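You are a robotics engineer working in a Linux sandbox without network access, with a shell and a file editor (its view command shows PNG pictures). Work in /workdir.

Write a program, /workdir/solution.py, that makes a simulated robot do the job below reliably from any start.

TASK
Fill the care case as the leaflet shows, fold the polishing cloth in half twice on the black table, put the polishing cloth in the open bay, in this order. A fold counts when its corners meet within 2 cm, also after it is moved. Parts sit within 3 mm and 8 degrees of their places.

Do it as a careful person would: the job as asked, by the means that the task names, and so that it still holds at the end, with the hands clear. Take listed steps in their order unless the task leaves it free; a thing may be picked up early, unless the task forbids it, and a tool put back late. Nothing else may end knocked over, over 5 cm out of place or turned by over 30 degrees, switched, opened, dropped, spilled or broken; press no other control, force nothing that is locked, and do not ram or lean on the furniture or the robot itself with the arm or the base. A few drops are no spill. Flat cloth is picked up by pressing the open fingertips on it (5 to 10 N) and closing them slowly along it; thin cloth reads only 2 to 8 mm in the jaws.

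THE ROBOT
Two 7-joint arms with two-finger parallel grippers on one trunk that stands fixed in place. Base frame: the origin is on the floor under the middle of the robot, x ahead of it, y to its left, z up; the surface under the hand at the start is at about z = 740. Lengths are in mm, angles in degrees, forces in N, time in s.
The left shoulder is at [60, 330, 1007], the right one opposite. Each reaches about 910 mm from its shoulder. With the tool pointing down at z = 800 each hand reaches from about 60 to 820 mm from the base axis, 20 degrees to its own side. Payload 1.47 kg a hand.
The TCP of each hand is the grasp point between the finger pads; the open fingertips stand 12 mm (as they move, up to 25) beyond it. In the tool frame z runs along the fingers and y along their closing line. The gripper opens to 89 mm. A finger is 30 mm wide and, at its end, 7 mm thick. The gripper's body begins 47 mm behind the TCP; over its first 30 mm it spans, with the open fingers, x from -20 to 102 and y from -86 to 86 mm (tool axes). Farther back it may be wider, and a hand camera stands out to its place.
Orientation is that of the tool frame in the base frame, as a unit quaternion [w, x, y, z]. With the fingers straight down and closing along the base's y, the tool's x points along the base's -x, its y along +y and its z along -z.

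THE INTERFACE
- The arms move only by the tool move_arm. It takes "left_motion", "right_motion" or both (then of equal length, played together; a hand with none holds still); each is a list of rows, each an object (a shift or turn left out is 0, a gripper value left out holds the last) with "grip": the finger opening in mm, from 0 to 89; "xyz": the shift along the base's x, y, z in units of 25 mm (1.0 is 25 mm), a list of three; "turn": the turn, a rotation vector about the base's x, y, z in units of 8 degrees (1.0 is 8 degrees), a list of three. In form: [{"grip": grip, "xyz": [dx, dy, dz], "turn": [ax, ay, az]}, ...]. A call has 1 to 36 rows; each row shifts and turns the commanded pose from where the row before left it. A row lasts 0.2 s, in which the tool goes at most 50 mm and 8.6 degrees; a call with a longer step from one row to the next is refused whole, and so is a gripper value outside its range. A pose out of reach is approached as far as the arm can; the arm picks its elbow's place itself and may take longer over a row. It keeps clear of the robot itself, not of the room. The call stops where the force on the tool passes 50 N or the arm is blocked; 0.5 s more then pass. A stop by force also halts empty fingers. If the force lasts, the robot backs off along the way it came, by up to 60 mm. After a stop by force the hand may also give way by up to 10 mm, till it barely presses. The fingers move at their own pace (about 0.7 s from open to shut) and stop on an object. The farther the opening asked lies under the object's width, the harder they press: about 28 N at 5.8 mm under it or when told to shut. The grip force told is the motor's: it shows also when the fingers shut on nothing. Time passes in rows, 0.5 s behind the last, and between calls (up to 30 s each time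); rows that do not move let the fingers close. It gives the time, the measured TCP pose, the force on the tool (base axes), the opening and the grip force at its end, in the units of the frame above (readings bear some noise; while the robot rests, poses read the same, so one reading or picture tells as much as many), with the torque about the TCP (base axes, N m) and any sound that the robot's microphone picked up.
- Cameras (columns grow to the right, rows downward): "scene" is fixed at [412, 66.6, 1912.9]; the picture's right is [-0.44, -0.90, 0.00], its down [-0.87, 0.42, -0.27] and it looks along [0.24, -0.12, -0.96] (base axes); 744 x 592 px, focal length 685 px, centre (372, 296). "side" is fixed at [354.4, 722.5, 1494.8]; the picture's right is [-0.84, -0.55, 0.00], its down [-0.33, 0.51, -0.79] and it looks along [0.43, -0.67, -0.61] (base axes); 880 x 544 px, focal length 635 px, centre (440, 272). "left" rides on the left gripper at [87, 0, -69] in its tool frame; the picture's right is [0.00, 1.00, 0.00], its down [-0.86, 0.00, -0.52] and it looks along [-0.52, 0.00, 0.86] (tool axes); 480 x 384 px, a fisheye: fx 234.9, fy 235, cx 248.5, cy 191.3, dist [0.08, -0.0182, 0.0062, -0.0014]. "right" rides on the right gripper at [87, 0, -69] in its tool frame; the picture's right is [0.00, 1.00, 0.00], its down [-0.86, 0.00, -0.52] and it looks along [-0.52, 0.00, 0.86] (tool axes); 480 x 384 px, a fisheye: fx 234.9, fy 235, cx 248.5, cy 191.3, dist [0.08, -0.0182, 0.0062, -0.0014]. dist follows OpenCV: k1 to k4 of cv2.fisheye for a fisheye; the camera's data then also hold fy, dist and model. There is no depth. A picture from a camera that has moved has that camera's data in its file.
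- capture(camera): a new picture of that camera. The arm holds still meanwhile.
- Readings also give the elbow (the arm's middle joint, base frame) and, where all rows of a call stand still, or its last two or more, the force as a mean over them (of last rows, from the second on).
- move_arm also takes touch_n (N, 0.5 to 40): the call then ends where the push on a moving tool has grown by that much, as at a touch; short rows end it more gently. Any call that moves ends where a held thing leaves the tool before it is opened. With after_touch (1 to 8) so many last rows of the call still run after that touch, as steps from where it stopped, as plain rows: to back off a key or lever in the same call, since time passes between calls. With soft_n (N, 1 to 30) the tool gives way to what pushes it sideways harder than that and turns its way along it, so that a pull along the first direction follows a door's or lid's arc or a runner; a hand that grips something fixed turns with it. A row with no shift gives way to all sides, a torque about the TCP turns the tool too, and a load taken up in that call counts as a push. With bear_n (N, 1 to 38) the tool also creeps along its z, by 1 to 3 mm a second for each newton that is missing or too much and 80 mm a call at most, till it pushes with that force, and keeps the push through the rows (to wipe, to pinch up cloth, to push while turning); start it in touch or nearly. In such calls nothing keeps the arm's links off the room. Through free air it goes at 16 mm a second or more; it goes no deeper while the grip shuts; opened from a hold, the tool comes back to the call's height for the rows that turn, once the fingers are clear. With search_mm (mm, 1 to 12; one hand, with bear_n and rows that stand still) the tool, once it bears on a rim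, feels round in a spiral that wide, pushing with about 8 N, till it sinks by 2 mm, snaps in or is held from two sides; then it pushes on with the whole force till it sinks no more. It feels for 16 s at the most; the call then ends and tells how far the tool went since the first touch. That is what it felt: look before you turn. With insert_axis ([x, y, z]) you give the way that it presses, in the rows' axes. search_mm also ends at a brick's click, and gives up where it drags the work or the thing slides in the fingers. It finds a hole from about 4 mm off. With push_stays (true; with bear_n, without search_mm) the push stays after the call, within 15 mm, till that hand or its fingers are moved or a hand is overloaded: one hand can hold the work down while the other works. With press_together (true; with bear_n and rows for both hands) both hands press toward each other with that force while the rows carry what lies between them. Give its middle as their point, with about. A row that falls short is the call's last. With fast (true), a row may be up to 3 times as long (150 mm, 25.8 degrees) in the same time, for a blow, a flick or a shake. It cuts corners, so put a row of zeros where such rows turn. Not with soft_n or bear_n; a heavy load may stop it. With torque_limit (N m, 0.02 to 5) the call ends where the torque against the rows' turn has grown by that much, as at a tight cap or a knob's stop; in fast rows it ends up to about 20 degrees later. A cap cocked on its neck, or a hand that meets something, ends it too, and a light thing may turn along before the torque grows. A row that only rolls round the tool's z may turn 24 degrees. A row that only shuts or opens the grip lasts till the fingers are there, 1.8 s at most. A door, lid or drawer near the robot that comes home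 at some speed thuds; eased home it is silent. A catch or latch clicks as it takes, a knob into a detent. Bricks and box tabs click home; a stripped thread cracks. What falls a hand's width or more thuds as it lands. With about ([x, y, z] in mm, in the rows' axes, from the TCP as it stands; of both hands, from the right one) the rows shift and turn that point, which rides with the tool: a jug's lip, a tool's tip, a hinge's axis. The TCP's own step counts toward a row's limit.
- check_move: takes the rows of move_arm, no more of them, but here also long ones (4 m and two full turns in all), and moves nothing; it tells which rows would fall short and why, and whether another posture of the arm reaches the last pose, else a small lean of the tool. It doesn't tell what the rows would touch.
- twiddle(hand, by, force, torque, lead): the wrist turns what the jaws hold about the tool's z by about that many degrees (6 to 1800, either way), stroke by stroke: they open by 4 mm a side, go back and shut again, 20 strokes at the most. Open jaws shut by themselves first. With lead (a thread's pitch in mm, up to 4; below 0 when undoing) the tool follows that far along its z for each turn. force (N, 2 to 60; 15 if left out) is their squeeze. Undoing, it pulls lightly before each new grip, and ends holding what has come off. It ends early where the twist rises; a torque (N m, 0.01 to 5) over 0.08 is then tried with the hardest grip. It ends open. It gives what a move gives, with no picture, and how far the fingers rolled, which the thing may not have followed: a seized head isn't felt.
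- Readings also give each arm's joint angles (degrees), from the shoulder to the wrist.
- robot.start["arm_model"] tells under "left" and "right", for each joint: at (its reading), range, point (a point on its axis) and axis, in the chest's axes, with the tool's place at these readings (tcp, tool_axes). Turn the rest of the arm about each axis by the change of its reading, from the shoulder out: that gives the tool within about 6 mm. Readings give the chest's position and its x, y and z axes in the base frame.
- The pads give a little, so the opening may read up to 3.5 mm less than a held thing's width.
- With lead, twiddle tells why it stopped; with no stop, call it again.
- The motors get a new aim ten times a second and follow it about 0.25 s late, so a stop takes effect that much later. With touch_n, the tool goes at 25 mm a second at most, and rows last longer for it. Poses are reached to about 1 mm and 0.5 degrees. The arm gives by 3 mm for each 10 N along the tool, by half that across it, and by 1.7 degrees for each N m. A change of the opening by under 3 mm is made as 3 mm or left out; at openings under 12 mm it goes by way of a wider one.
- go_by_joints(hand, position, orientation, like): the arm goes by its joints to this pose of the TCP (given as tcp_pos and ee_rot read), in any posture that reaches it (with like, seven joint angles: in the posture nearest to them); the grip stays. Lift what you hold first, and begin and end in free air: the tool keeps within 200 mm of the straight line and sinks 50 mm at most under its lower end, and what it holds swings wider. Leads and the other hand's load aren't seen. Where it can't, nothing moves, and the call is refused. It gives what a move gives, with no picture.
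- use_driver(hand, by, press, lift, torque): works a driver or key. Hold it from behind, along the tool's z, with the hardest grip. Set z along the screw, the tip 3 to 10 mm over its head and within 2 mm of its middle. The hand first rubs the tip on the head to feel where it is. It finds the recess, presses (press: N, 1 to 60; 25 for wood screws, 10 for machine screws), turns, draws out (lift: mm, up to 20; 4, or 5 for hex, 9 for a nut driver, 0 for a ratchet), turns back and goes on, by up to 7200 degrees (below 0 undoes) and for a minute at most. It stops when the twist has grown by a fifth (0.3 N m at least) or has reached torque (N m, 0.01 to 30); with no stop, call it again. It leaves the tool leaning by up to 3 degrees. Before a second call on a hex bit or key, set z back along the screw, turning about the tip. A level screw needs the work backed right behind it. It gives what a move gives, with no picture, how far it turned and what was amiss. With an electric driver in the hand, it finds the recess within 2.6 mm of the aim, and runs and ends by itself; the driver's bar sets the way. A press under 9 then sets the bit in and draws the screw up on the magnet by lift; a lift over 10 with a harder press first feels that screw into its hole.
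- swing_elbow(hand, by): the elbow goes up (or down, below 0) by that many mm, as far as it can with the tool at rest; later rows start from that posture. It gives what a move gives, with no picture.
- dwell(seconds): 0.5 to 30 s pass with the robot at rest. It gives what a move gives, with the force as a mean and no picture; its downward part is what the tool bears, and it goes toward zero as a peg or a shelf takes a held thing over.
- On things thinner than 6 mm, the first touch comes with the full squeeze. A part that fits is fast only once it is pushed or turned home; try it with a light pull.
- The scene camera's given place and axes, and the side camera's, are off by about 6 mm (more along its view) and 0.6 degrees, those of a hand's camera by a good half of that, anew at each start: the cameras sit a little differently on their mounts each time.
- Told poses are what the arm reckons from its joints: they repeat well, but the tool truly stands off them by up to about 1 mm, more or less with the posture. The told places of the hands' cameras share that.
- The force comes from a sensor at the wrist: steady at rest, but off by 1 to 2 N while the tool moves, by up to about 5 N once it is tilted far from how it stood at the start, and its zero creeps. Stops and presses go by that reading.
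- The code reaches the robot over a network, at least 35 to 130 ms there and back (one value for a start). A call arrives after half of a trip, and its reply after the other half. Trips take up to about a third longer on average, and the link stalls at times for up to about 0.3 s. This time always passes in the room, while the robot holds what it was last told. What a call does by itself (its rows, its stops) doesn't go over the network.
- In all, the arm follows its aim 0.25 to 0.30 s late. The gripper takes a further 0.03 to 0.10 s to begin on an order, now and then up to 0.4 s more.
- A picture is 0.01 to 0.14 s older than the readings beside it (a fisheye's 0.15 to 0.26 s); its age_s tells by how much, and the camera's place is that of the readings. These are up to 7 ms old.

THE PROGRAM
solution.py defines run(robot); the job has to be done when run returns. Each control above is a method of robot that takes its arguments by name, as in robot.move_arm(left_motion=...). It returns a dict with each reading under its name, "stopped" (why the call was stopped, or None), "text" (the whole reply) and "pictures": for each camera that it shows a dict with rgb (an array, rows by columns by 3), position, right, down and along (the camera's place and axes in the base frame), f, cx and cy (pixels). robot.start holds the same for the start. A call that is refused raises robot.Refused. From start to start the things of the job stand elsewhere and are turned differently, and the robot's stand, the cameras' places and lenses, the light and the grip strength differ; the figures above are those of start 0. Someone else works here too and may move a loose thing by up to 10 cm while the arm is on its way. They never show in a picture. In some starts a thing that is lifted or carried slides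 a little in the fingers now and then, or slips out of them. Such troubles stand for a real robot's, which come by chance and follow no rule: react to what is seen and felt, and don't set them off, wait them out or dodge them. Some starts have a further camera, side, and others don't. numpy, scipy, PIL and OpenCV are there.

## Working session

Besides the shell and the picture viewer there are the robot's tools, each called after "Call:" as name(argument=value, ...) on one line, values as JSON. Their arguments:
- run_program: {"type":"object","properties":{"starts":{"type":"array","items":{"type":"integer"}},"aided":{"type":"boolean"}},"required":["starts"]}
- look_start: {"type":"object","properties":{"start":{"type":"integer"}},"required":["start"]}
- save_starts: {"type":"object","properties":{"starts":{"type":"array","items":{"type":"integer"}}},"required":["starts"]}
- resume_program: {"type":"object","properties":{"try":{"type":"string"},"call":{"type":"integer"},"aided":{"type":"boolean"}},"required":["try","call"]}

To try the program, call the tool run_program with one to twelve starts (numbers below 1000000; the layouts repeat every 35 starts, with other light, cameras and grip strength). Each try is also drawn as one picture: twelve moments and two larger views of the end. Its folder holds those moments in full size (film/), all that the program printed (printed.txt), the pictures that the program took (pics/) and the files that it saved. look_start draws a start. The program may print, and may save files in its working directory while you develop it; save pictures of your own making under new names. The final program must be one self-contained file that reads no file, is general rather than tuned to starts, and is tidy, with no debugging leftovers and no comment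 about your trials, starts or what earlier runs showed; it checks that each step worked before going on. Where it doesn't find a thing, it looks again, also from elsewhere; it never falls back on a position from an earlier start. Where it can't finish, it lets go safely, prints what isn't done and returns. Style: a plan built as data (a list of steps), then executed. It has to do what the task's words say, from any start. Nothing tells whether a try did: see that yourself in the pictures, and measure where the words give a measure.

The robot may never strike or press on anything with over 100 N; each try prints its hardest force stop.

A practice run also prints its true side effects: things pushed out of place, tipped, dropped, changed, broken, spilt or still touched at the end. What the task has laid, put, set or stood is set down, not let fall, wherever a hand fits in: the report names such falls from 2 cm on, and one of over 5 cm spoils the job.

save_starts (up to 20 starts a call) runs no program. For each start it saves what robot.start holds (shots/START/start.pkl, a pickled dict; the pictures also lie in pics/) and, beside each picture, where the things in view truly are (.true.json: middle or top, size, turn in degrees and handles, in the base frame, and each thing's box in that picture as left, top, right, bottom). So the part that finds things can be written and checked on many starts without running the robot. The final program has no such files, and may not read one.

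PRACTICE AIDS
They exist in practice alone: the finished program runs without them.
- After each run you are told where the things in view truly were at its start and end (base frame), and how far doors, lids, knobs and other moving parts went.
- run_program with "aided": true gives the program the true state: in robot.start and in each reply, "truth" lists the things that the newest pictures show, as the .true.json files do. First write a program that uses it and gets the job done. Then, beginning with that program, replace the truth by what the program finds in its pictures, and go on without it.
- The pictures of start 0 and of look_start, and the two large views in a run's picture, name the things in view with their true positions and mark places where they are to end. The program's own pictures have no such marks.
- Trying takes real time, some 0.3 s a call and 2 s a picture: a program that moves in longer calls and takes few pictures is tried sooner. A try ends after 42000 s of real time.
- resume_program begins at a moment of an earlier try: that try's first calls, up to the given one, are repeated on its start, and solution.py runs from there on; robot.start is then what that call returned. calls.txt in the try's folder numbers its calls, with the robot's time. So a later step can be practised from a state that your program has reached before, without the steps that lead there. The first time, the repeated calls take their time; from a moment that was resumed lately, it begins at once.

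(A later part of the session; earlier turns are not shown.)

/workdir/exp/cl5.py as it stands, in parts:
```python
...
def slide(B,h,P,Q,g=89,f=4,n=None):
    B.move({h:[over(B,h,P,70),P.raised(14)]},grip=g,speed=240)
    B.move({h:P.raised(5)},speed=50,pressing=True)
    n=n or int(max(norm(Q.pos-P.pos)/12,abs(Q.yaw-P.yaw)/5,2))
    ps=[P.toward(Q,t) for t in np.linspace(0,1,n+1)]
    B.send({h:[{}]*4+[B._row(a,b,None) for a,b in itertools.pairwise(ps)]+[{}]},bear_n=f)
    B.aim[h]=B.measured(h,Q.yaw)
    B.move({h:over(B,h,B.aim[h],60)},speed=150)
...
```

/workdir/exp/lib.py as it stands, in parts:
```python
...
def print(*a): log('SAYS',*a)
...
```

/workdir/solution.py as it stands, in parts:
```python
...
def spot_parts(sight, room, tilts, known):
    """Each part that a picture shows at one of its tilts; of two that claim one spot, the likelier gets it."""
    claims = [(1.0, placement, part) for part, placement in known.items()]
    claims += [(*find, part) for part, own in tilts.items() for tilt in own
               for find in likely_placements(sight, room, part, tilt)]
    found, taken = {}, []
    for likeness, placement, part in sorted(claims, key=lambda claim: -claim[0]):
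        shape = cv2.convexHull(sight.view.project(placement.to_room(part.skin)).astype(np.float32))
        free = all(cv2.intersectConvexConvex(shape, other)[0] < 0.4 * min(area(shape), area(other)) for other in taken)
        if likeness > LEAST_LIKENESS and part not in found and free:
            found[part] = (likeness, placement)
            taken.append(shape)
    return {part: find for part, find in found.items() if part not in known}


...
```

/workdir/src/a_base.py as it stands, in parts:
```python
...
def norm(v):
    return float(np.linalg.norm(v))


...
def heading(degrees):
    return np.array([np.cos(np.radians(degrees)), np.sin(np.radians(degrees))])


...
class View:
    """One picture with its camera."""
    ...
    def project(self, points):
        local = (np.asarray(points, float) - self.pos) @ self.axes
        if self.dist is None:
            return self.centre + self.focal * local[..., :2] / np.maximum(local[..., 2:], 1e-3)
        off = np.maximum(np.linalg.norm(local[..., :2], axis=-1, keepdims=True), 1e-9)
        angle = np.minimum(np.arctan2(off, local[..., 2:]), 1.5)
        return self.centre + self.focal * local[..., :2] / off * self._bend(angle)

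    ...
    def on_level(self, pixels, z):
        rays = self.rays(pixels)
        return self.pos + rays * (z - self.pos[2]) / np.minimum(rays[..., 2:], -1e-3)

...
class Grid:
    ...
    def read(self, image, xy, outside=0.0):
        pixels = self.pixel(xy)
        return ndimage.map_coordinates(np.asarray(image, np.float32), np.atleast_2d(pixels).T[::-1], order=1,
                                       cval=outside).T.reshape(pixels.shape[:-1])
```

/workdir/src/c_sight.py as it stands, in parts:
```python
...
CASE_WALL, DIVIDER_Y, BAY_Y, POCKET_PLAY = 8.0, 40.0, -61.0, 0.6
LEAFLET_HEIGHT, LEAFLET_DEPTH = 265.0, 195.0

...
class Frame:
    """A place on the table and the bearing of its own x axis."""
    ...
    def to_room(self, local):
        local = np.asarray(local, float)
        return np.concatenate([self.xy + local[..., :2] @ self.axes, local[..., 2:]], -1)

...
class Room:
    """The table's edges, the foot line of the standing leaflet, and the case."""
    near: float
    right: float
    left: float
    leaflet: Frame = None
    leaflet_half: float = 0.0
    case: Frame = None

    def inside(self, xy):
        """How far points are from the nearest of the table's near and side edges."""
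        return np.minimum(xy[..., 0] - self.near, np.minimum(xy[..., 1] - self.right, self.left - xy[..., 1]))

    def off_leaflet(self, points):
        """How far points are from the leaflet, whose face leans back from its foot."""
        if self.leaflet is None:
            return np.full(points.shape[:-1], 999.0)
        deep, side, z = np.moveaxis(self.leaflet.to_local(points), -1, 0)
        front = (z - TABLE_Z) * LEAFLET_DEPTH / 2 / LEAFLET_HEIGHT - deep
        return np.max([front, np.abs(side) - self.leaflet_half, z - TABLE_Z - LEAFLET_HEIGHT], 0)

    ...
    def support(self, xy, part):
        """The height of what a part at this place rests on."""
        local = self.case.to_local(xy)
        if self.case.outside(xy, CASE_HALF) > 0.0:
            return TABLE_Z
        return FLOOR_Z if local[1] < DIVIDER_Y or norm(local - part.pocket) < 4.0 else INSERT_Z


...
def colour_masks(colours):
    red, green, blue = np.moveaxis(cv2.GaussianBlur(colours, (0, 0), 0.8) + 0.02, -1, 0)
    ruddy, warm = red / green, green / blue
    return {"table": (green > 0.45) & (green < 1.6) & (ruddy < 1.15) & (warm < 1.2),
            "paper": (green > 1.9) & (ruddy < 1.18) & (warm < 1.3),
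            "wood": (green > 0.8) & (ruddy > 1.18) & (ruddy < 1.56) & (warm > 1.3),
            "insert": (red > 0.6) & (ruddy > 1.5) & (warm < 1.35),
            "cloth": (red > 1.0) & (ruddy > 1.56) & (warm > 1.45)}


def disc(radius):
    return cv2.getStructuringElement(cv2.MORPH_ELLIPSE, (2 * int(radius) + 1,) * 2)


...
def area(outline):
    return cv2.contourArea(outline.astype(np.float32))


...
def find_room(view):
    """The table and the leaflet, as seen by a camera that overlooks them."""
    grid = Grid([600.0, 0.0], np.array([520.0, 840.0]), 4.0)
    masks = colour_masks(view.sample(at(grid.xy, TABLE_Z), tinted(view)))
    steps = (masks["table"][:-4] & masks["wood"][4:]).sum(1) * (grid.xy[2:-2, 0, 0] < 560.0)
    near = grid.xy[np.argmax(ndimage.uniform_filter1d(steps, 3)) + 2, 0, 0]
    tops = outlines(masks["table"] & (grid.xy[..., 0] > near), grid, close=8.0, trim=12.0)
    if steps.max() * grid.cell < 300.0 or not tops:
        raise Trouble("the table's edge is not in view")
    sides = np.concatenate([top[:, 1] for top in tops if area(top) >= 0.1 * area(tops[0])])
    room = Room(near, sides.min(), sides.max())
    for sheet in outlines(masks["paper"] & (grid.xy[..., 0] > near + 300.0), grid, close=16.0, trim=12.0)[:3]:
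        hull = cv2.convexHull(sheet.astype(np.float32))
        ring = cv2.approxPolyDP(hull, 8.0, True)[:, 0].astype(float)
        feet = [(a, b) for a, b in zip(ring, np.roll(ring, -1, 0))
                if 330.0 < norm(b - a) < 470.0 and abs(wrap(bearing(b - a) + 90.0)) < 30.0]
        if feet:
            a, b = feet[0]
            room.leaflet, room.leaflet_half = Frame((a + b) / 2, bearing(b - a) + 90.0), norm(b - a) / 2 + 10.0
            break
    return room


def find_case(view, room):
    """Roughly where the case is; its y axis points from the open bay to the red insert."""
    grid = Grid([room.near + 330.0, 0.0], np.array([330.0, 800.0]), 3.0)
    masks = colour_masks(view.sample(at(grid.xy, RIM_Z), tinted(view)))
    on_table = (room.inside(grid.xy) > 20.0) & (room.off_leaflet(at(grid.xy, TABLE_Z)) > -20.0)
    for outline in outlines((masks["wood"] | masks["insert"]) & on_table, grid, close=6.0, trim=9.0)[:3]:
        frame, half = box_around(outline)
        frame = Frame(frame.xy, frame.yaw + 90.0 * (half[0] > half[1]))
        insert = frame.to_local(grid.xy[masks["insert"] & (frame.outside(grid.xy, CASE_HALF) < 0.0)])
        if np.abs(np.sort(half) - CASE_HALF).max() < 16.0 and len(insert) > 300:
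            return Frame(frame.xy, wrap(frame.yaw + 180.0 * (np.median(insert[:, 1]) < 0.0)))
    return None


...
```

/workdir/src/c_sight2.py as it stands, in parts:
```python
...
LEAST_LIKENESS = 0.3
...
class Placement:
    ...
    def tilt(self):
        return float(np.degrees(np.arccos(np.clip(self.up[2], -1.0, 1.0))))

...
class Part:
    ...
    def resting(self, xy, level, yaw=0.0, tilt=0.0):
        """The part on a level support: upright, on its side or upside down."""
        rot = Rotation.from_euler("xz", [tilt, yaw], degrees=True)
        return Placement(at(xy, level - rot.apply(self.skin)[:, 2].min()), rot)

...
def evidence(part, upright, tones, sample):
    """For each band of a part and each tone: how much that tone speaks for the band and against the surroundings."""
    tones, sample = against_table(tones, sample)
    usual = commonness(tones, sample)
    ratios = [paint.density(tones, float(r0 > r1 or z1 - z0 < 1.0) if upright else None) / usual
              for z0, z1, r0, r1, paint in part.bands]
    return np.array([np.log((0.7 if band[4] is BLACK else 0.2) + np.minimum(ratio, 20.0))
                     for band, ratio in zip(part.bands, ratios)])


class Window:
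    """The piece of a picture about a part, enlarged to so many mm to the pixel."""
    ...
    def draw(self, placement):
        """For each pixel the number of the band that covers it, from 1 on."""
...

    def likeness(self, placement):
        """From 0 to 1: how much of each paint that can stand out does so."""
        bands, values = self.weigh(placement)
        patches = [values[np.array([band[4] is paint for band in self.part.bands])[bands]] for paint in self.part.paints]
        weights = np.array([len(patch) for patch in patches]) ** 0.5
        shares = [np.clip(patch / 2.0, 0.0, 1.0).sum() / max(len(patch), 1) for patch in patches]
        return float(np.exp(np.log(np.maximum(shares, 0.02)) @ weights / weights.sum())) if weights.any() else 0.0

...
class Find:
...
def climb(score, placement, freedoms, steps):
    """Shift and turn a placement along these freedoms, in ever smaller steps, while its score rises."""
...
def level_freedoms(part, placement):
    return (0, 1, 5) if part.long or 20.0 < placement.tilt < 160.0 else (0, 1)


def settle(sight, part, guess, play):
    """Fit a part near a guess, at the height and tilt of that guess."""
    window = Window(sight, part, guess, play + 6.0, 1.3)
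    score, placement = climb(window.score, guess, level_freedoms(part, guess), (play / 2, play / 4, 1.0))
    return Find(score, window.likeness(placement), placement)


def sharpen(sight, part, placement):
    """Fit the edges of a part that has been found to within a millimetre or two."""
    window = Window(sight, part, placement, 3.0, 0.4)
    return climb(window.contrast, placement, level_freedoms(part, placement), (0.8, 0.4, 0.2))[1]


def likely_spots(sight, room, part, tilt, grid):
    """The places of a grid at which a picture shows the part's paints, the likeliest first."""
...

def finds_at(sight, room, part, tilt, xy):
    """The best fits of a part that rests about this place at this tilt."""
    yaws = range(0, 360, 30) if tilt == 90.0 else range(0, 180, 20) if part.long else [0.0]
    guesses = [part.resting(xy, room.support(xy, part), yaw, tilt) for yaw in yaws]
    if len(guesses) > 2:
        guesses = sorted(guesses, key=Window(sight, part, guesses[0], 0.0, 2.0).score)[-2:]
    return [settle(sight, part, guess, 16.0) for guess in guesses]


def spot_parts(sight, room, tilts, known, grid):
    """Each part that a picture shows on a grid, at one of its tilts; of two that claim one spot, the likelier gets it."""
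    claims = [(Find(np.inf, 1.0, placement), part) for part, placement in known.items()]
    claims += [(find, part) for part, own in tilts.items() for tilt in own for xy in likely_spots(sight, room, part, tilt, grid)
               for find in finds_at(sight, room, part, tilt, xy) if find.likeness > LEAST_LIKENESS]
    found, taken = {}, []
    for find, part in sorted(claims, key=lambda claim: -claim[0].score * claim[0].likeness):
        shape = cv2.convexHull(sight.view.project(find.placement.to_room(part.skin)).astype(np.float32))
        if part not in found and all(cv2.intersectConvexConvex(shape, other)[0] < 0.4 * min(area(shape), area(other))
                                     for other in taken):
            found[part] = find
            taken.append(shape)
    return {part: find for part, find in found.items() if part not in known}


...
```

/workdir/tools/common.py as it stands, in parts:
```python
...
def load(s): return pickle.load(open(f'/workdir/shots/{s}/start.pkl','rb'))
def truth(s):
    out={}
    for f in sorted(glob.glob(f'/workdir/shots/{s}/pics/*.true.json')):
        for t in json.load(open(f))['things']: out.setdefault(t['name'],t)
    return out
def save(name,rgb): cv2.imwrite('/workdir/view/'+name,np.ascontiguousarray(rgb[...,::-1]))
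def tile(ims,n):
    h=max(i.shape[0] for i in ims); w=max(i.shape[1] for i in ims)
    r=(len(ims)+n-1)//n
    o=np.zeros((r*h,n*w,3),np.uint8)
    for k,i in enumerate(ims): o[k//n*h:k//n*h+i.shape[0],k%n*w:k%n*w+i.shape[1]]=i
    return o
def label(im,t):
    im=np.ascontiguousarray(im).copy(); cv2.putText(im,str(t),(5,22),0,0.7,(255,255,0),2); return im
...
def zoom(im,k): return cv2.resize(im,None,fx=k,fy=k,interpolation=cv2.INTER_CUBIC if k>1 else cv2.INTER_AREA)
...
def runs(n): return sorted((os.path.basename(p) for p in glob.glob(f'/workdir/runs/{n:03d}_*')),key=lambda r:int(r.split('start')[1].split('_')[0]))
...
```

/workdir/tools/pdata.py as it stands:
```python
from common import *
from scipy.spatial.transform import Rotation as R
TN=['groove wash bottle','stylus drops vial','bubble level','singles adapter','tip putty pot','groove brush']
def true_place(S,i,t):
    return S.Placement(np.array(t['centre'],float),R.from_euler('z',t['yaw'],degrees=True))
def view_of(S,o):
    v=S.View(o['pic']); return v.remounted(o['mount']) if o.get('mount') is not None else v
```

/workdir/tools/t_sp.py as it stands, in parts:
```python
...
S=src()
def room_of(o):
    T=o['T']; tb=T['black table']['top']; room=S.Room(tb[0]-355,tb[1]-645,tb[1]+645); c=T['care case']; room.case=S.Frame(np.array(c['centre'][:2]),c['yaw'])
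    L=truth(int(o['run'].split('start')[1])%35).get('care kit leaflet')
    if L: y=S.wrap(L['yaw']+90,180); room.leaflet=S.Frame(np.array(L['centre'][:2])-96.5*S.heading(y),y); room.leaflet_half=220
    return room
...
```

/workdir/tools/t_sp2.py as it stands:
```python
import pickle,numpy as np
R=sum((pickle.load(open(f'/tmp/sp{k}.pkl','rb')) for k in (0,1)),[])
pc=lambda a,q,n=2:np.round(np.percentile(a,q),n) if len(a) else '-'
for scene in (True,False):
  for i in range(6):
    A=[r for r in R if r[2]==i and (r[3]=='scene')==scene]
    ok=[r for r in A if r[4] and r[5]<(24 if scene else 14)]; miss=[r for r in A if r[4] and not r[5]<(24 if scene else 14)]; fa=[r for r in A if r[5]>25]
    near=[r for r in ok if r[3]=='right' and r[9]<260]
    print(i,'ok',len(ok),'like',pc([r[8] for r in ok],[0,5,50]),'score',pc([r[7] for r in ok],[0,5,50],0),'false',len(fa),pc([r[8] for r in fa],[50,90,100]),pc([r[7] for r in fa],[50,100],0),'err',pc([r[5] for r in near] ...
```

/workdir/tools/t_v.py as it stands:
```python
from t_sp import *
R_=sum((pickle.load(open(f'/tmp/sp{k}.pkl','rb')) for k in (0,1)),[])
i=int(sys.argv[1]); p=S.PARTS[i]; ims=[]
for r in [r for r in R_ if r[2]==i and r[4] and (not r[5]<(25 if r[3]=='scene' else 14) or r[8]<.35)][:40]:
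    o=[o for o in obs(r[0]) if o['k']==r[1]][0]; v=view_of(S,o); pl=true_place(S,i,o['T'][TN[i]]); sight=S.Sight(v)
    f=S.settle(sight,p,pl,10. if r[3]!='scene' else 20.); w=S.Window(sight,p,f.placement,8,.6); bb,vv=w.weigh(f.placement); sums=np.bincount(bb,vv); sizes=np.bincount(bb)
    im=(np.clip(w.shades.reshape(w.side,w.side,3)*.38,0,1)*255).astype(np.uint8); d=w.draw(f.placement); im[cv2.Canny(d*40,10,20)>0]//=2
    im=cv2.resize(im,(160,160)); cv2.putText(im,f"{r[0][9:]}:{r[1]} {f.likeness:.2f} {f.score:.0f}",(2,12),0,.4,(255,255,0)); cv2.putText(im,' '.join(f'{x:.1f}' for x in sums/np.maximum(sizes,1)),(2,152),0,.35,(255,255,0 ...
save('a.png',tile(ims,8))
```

```bash
cd /workdir; python3 - <<'EOF'
p='src/c_sight2.py'; s=open(p).read()
s=s.replace('''    def likeness(self, placement):
''','''    def slide(self, placement):
        """The best score that a level shift within the window gives, and the shifted placement."""
        drawn = self.draw(placement)
        left, top, width, height = cv2.boundingRect(drawn)
        shape = drawn[top:top + height, left:left + width]
        scores = sum(cv2.matchTemplate(layer.reshape(drawn.shape), (shape == i + 1).astype(np.float32), cv2.TM_CCORR)
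                     for i, layer in enumerate(self.evidence))
        _, best, _, corner = cv2.minMaxLoc(scores)
        pixel = self.view.project(placement.pos) + np.subtract(corner, [left, top]) / self.zoom
        return best * self.cell ** 2, replace(placement, pos=self.view.on_level(pixel, placement.pos[2]))

    def likeness(self, placement):
''')
s=s.replace("for band, ratio in zip(part.bands, ratios)])","for band, ratio in zip(part.bands, ratios)], np.float32)")
a=s.index("def settle("); b=s.index("def sharpen")
s=s[:a]+'''def settle(sight, part, guess):
    """Fit a part near a guess, at the height and tilt of that guess."""
    window = Window(sight, part, guess, 4.0, 1.3)
    score, placement = climb(window.score, guess, level_freedoms(part, guess), (3.0, 1.2))
    return Find(score, window.likeness(placement), placement)


'''+s[b:]
a=s.index("def finds_at("); b=s.index("def spot_parts")
s=s[:a]+'''def find_near(sight, room, part, tilt, xy, play=14.0):
    """The best fit of a part that rests about this place at this tilt."""
    yaws = range(0, 360, 20) if tilt == 90.0 else range(0, 180, 15) if part.long else [0.0]
    guesses = [part.resting(xy, room.support(xy, part), yaw, tilt) for yaw in yaws]
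    window = Window(sight, part, guesses[0], play + part.long / 2, 1.8)
    return settle(sight, part, max(map(window.slide, guesses), key=lambda slid: slid[0])[1])


'''+s[b:]
s=s.replace('''    claims += [(find, part) for part, own in tilts.items() for tilt in own for xy in likely_spots(sight, room, part, tilt, grid)
               for find in finds_at(sight, room, part, tilt, xy) if find.likeness > LEAST_LIKENESS]
''','''    claims += [(find_near(sight, room, part, tilt, xy), part) for part, own in tilts.items() for tilt in own
               for xy in likely_spots(sight, room, part, tilt, grid)]
''').replace("if part not in found and all(cv2.intersectConvexConvex(shape, other)[0] < 0.4 * min(area(shape), area(other))\n                                     for other in taken):","free = all(cv2.intersectConvexConvex(shape, other)[0] < 0.4 * min(area(shape), area(other)) for other in taken)\n        if find.likeness > LEAST_LIKENESS and part not in found and free:")
open(p,'w').write(s)
EOF
cd tools; sed -i "s/f=S.settle(sight,p,pl,10. if r\[3\]!='scene' else 20.)/f=S.find_near(sight,room_of(o),p,0.,pl.pos[:2],20.)/" t_v.py; python3 t_sp.py 0 & python3 t_sp.py 1; wait; python3 t_sp2.py; python3 t_v.py 1
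```

```text
80 0.9976491123437882
94 0.9368560288814788
0 ok 24 like [0.67 0.67 0.72] score [2022. 2131. 3729.] false 0 - - err - - miss 0 []
1 ok 22 like [0.43 0.45 0.7 ] score [ 376.  383. 1274.] false 0 - - err - - miss 2 ['3:1', '3:6']
2 ok 24 like [0.79 0.8  0.83] score [4163. 4205. 4458.] false 0 - - err - - miss 0 []
3 ok 24 like [0.83 0.84 0.88] score [3593. 3611. 3902.] false 0 - - err - - miss 0 []
4 ok 24 like [0.43 0.49 0.83] score [2384. 2395. 2851.] false 0 - - err - - miss 0 []
5 ok 24 like [0.86 0.87 0.91] score [6804. 6857. 8037.] false 0 - - err - - miss 0 []
0 ok 33 like [0.65 0.71 0.82] score [2105. 2495. 4530.] false 0 - - err [0.8 2.2] [1.2 1.9] miss 0 []
1 ok 45 like [0.3  0.47 0.72] score [286. 341. 909.] false 1 [0.38 0.38 0.38] [389. 389.] err [2.  3.1] [1.4 2.5] miss 1 ['1:22']
2 ok 42 like [0.55 0.73 0.81] score [2184. 3480. 4497.] false 0 - - err [1.3 1.8] [1.5 2.4] miss 0 []
3 ok 53 like [0.64 0.67 0.85] score [2505. 2584. 3456.] false 23 [0.24 0.39 0.49] [ 440. 2520.] err [1.5 3.2] [1.6 2.9] miss 0 []
4 ok 41 like [0.47 0.59 0.89] score [2271. 2439. 3248.] false 5 [0.17 0.26 0.29] [669. 838.] err [1.5 1.9] [1.3 1.7] miss 0 []
5 ok 30 like [0.63 0.73 0.89] score [5536. 5980. 7746.] false 1 [0.16 0.16 0.16] [1133. 1133.] err [1.3 1.6] [0.6 1.1] miss 0 []
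```

```bash
cd /workdir; for s in 7 9 15 16 20 26 34; do echo == $s; grep -B4 -A1 '^FEEL' runs/018_start$s/log.txt | grep -v '^FEEL\|^--' | sed 's/ J\[[^]]*\]//' | cut -c1-150 | head -14; done; grep -h "torque" runs/018_start7/calls.txt | head -3; head -c 1500 runs/018_start7/calls.txt
```

```text
== 7
  [130.9 r393] trim r [776.3,-432.9,827.4] y7 l36 F[0.4,-0.6,-0.8] g21.6  
  [132.3 r400] lower r [776.9,-433.6,821.1] y7 l36 F[0.3,-0.9,-0.4] g21.6 stopped in row 4 (right hand): the force on the tool changed by as much as w
LOWER 26.9
  [149.5 r479] feel_in r [779.7,-429.5,817.5] y8 l36 F[-1.1,-3.9,7.2] g21.6 the right tool went since the first touch: [2.4, 4.4, -3.4] 
  [161.8 r534] feel_in r [776.0,-427.5,798.1] y9 l36 F[0.2,-0.6,-0.2] g21.6 the right tool went since the first touch: [-3.7, 1.9, -19.2] stopped in r
  [162.8 r538] release r [776.0,-427.5,797.9] y9 l36 F[0.1,-0.8,-0.6] g26.9  
  [244.4 r809] lower r [718.4,-491.3,824.0] y-68 l16 F[-0.2,0.0,-1.9] g42.0  
  [246.2 r816] lower r [718.4,-492.5,808.1] y-68 l16 F[-0.3,-0.9,-0.9] g41.6 stopped in row 6 (right hand): the force on the tool changed by as much a
LOWER 18.3
  [250.6 r838] feel_in r [719.6,-498.0,800.0] y-68 l16 F[-0.6,-1.0,0.2] g41.2 the right tool went since the first touch: [1.2, -5.2, -7.9] stopped in 
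  [251.7 r842] release r [719.7,-498.0,800.0] y-68 l16 F[-0.1,0.0,0.1] g46.8  
== 9
  [60.2 r183] trim r [596.8,-103.3,849.5] y32 l16 F[0.2,0.1,-1.0] g33.1  
  [61.8 r189] lower r [596.9,-102.9,831.9] y32 l16 F[0.1,0.2,-0.8] g33.1 stopped in row 5 (right hand): the force on the tool changed by as much as wa
LOWER 16.4
  [80.0 r276] feel_in r [594.3,-99.5,810.9] y32 l16 F[-2.8,-3.4,9.1] g32.7 the right tool went since the first touch: [-2.9, 3.5, -4.8] 
  [81.4 r282] release r [594.0,-99.6,810.7] y32 l16 F[-0.2,-0.2,0.0] g39.1  
== 15
  [207.2 r658] trim r [859.8,-374.4,830.7] y-12 l36 F[-1.0,1.0,0.9] g21.6  
  [208.8 r665] lower r [859.9,-374.1,818.1] y-12 l36 F[-1.3,1.2,1.7] g21.6 stopped in row 5 (right hand): the force on the tool changed by as much as 
LOWER 21.9
  [226.0 r748] feel_in r [862.7,-368.1,813.2] y-11 l37 F[-4.8,2.1,9.1] g21.6 the right tool went since the first touch: [2.3, 6.3, -4.9] 
  [236.0 r800] feel_in r [864.2,-371.7,804.8] y-11 l37 F[0.5,1.1,2.2] g21.6 the right tool went since the first touch: [1.3, -3.8, -8.6] stopped in ro
  [237.0 r803] release r [864.1,-371.7,804.6] y-11 l37 F[-1.0,0.8,2.1] g26.8  
== 16
  [133.6 r404] trim r [721.5,-259.9,832.6] y4 l16 F[0.0,0.7,-1.2] g21.7  
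  [135.3 r410] lower r [721.5,-259.5,814.6] y4 l16 F[-0.1,0.5,-0.7] g21.7 stopped in row 5 (right hand): the force on the tool changed by as much as w
LOWER 16.6
  [138.6 r424] feel_in r [720.4,-260.4,797.7] y4 l17 F[-1.1,0.6,0.6] g21.7 the right tool went since the first touch: [-0.8, -0.9, -16.7] stopped in r
  [139.9 r429] release r [720.3,-261.1,797.3] y4 l17 F[0.5,-1.1,-1.1] g26.2  
  [180.9 r569] trim r [766.5,-349.0,822.8] y5 l24 F[-0.2,0.7,-2.9] g42.6  
  [182.5 r575] lower r [766.3,-349.6,808.9] y5 l24 F[0.3,0.7,-2.5] g42.6 stopped in row 5 (right hand): the force on the tool changed by as much as wa
LOWER 20.3
  [187.2 r595] feel_in r [764.3,-348.3,800.0] y6 l24 F[0.5,0.9,-1.3] g42.2 the right tool went since the first touch: [-2.7, 1.2, -9.0] stopped in row
  [188.3 r599] release r [764.3,-348.3,800.1] y6 l24 F[0.1,1.1,-1.0] g47.1  
== 20
  [65.4 r195] trim r [736.4,-458.7,849.9] y-8 l0 F[0.1,0.1,-1.1] g33.2  
  [67.0 r201] lower r [735.6,-459.0,834.2] y-8 l0 F[0.0,0.0,-0.9] g33.2 stopped in row 5 (right hand): the force on the tool changed by as much as was
LOWER 17.8
  [85.5 r283] feel_in r [735.9,-459.4,815.7] y-7 l1 F[-0.4,2.5,7.2] g33.2 the right tool went since the first touch: [0.2, -0.5, -1.1] 
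  [87.0 r289] release r [735.9,-459.3,815.6] y-7 l1 F[0.0,-0.1,-0.2] g39.2  
== 26
  [60.8 r176] trim r [806.0,-379.9,847.2] y4 l30 F[-0.2,0.1,-0.9] g32.8  
  [63.0 r185] lower r [806.5,-380.0,816.7] y4 l30 F[-0.3,0.2,0.2] g32.8 stopped in row 8 (right hand): the force on the tool changed by as much as was
LOWER 3.6
  [80.4 r272] feel_in r [803.8,-375.0,811.5] y4 l31 F[0.6,-2.1,6.7] g32.8 the right tool went since the first touch: [-2.7, 5.1, -5.0] 
  [81.8 r278] release r [803.6,-375.1,811.3] y4 l31 F[-0.2,0.1,-0.2] g39.2  
  [213.0 r704] trim r [779.1,-436.9,824.1] y-11 l16 F[-0.1,0.1,-2.0] g41.2  
  [214.6 r711] lower r [778.6,-436.4,812.4] y-11 l16 F[-0.1,-0.2,-2.0] g41.2 stopped in row 5 (right hand): the force on the tool changed by as much a
LOWER 22.6
  [223.1 r753] feel_in r [776.7,-437.2,793.3] y-10 l16 F[1.3,0.4,0.4] g41.2 the right tool went since the first touch: [-2.9, -0.5, -18.9] stopped in 
  [224.2 r757] release r [776.6,-437.3,793.1] y-10 l16 F[0.0,0.0,-0.1] g46.8  
== 34
  [91.8 r279] trim r [641.8,-521.9,850.5] y-19 l0 F[-0.2,-0.1,-0.6] g32.6  
  [94.1 r288] lower r [642.4,-521.7,819.6] y-19 l0 F[0.1,0.1,0.1] g32.6 stopped in row 8 (right hand): the force on the tool changed by as much as was
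LOWER 3.2
  [111.3 r369] feel_in r [639.3,-527.6,814.0] y-19 l1 F[-1.5,1.2,9.4] g32.6 the right tool went since the first touch: [-3.1, -5.9, -5.3] 
  [112.7 r374] release r [639.3,-527.6,813.9] y-19 l1 F[0.1,-0.3,0.1] g39.0  
1 6.5 s move_arm
2 6.6 s capture
3 9.6 s move_arm
4 9.7 s capture
5 13.6 s move_arm
6 13.7 s capture
7 17.5 s move_arm
8 17.6 s capture
9 21.5 s move_arm
10 21.6 s capture
11 25.2 s move_arm
12 26.4 s go_by_joints
13 26.5 s capture
14 29.5 s move_arm
15 29.6 s capture
16 32.5 s move_arm
17 32.6 s capture
18 36.1 s move_arm
19 37.4 s move_arm
20 37.5 s capture
21 40.3 s move_arm
22 41.4 s move_arm
23 42.4 s move_arm
24 45.7 s move_arm
25 47.4 s move_arm
26 48.9 s move_arm
27 52.0 s move_arm
28 52.8 s move_arm
29 53.8 s move_arm
30 54.9 s move_arm
31 56.7 s move_arm
32 57.7 s move_arm
33 59.6 s move_arm
34 61.1 s move_arm
35 64.2 s move_arm
36 68.6 s move_arm
37 69.9 s move_arm
38 70.0 s capture
39 72.9 s move_arm
40 74.0 s move_arm
41 75.0 s move_arm
42 78.3 s move_arm
43 79.8 s move_arm
44 81.3 s move_arm
45 86.8 s move_arm
46 86.9 s capture
47 88.1 s move_arm
48 89.2 s move_arm
49 91.5 s move_arm
50 92.5 s move_arm
51 94.4 s move_arm
52 94.5 s capture
53 100.3 s move_arm
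54 101.6 s move_arm
55 101.7 s capture
56 104.3 s move_arm
57 108.5 s move_arm
58 108.7 s capture
59 114.0 s move_arm
60 115.1 s move_arm
61 116.1 s move_arm
62 118.8 s move_arm
63 120.5 s move_arm
64 121.8 s move_arm
65 127.5 s move_arm
66 127.6 s capture
67 128.8 s move_arm
68 129.8 s move_arm
69 130.9 s move_arm
70 132.3 s move_arm
71 149.5 s move_arm
72 161.8 s move_arm
73 162.8 s move_arm
74 164.3 s move_arm
75 165.5 s move_arm
76 167.9 s move_arm
77 169.1 s move_arm
78 169.2 s capture
79 175.7 s move_a
```

```bash
cd /workdir/tools; python3 - <<'EOF'
from t_sp import *
ims=[]
for r in ('018_start3','018_start9','018_start16','018_start15'):
    o=obs(r)[0]; ims.append(label(o['pic']['rgb'],r))
save('a.png',tile(ims,2))
for n in range(35):
    T=truth(n); L=T.get('care kit leaflet')
    if L: print(n,np.subtract(L['centre'],T['black table']['top'])[:2],L['yaw'],end='; ')
EOF
```

```text
3 [151.  27.] -101.0; 16 [141. 134.] -93.0; 22 [207. -65.] -93.0; 29 [207. -31.] -91.0; 
```

View /workdir/view/a.png

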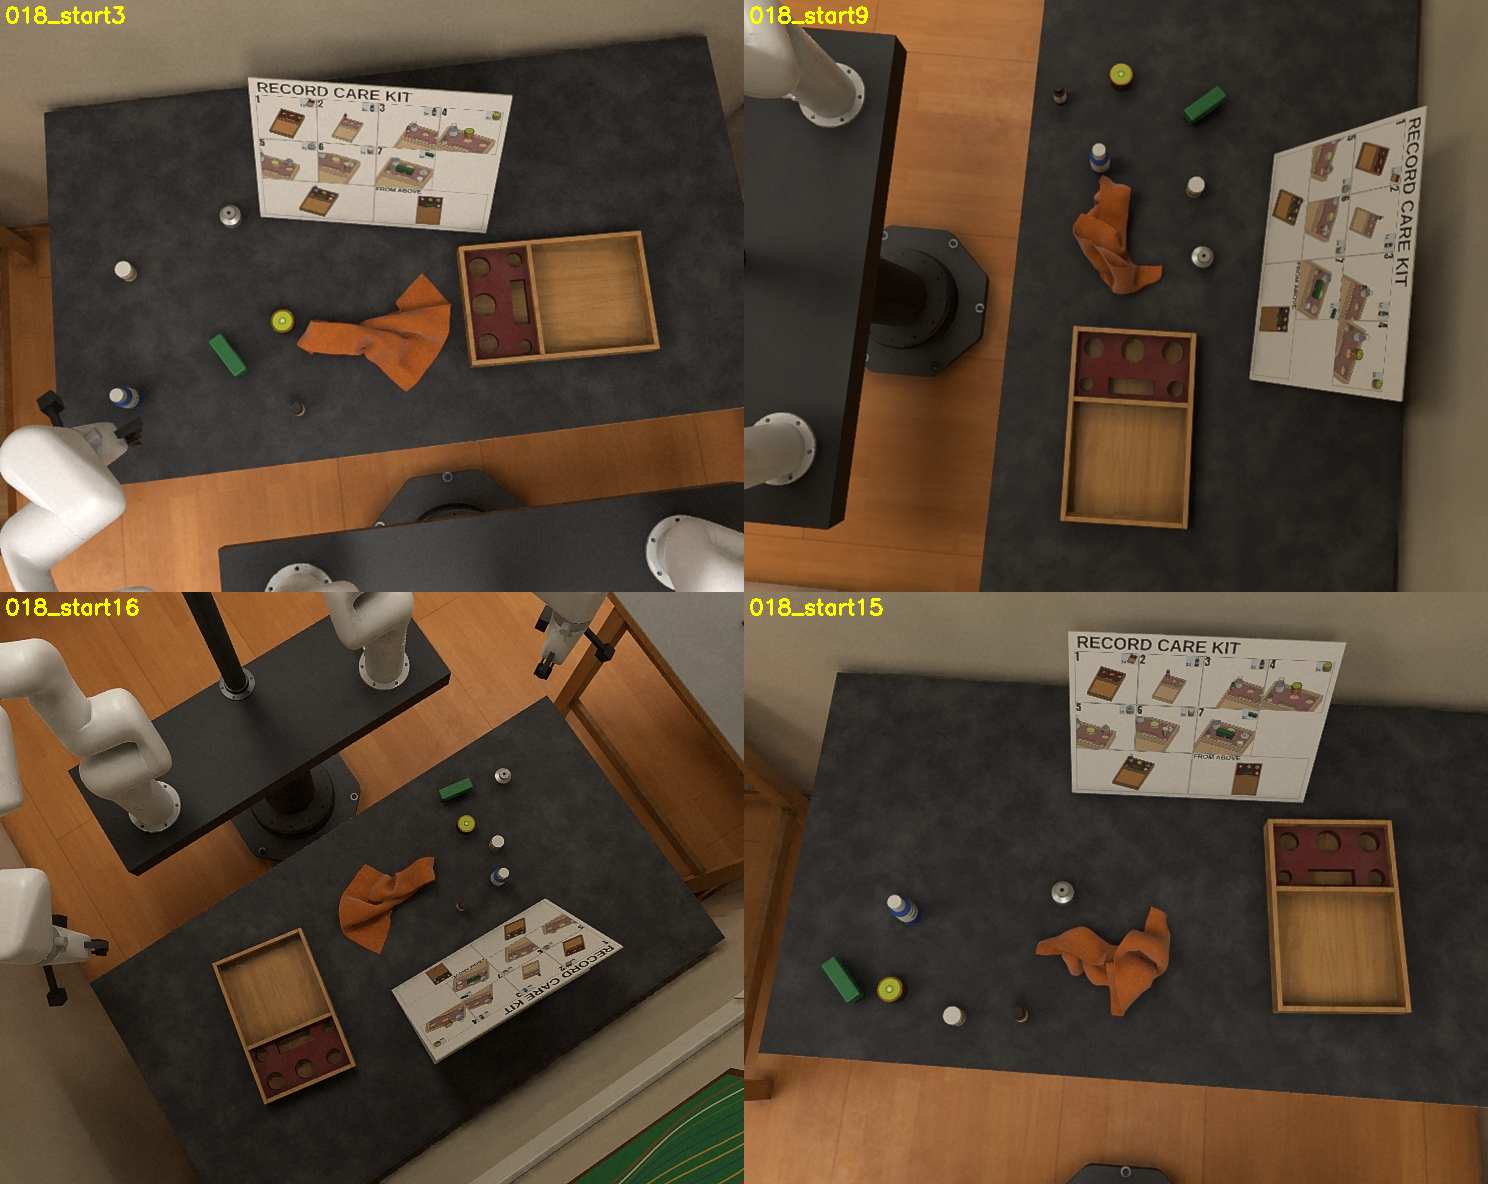

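```bash
cd /workdir; python3 - <<'EOF'
p='src/c_sight.py'; s=open(p).read()
a=s.index("    room = Room(near, sides.min()"); b=s.index("def find_case(")
s=s[:a]+'''    return Room(near, sides.min(), sides.max(), find_leaflet(masks["paper"], grid, near))


def find_leaflet(paper, grid, near):
    """The middle of the line at which the leaflet's paper rises from the table, or None."""
    paper = cv2.morphologyEx(cv2.morphologyEx(paper.astype(np.uint8), cv2.MORPH_CLOSE, disc(2)), cv2.MORPH_OPEN, disc(6))
    starts = grid.xy[:-1][(paper[:-1] > paper[1:])]
    starts = starts[(starts[:, 0] > near + 300.0) & (starts[:, 0] < near + 620.0)]
    lines = [(yaw, starts[np.abs((starts - start) @ heading(yaw)) < 6.0]) for yaw in range(-24, 25) for start in starts[::8]]
    yaw, foot = max(lines, key=lambda line: len(line[1]), default=(0.0, []))
    if len(foot) * grid.cell < 200.0:
        return None
    middle = np.median(foot, 0)
    foot = foot[np.linalg.norm(foot - middle, axis=1) < 1.2 * LEAFLET_HALF]
    return Frame((foot[np.argmin(foot[:, 1])] + foot[np.argmax(foot[:, 1])]) / 2, float(yaw))


'''+s[b:]
s=s.replace("LEAFLET_HEIGHT, LEAFLET_DEPTH = 265.0, 195.0","LEAFLET_HALF, LEAFLET_HEIGHT, LEAFLET_DEPTH = 220.0, 265.0, 195.0").replace("    leaflet_half: float = 0.0\n","").replace("self.leaflet_half","LEAFLET_HALF").replace('"paper": (green > 1.9)','"paper": (green > 1.7)')
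open(p,'w').write(s)
EOF
cd tools; python3 - <<'EOF'
from t_sp import *
ims=[]
L=[(r,obs(r)[0]['pic']) for r in runs(18)]+[(f'{n}',load(n)['pictures']['scene']) for n in range(35) if n not in (0,1,3,4,7,9,15,16,20,26,29,34)]
for r,p in L:
    v=S.View(p); 
    try: room=S.find_room(v)
    except S.Trouble as e: print(r,e); continue
    im=v.rgb.copy()
    if room.leaflet is None: print(r,'none')
    else: u=v.project(room.leaflet.to_room(np.array([[0,-210,740.],[0,210,740]]))).astype(int); cv2.line(im,tuple(u[0].tolist()),tuple(u[1].tolist()),(255,0,255),5)
    ims.append(label(zoom(im,.3),r[-2:]))
save('a.png',tile(ims,7))
EOF
```

```text
(no output)
```

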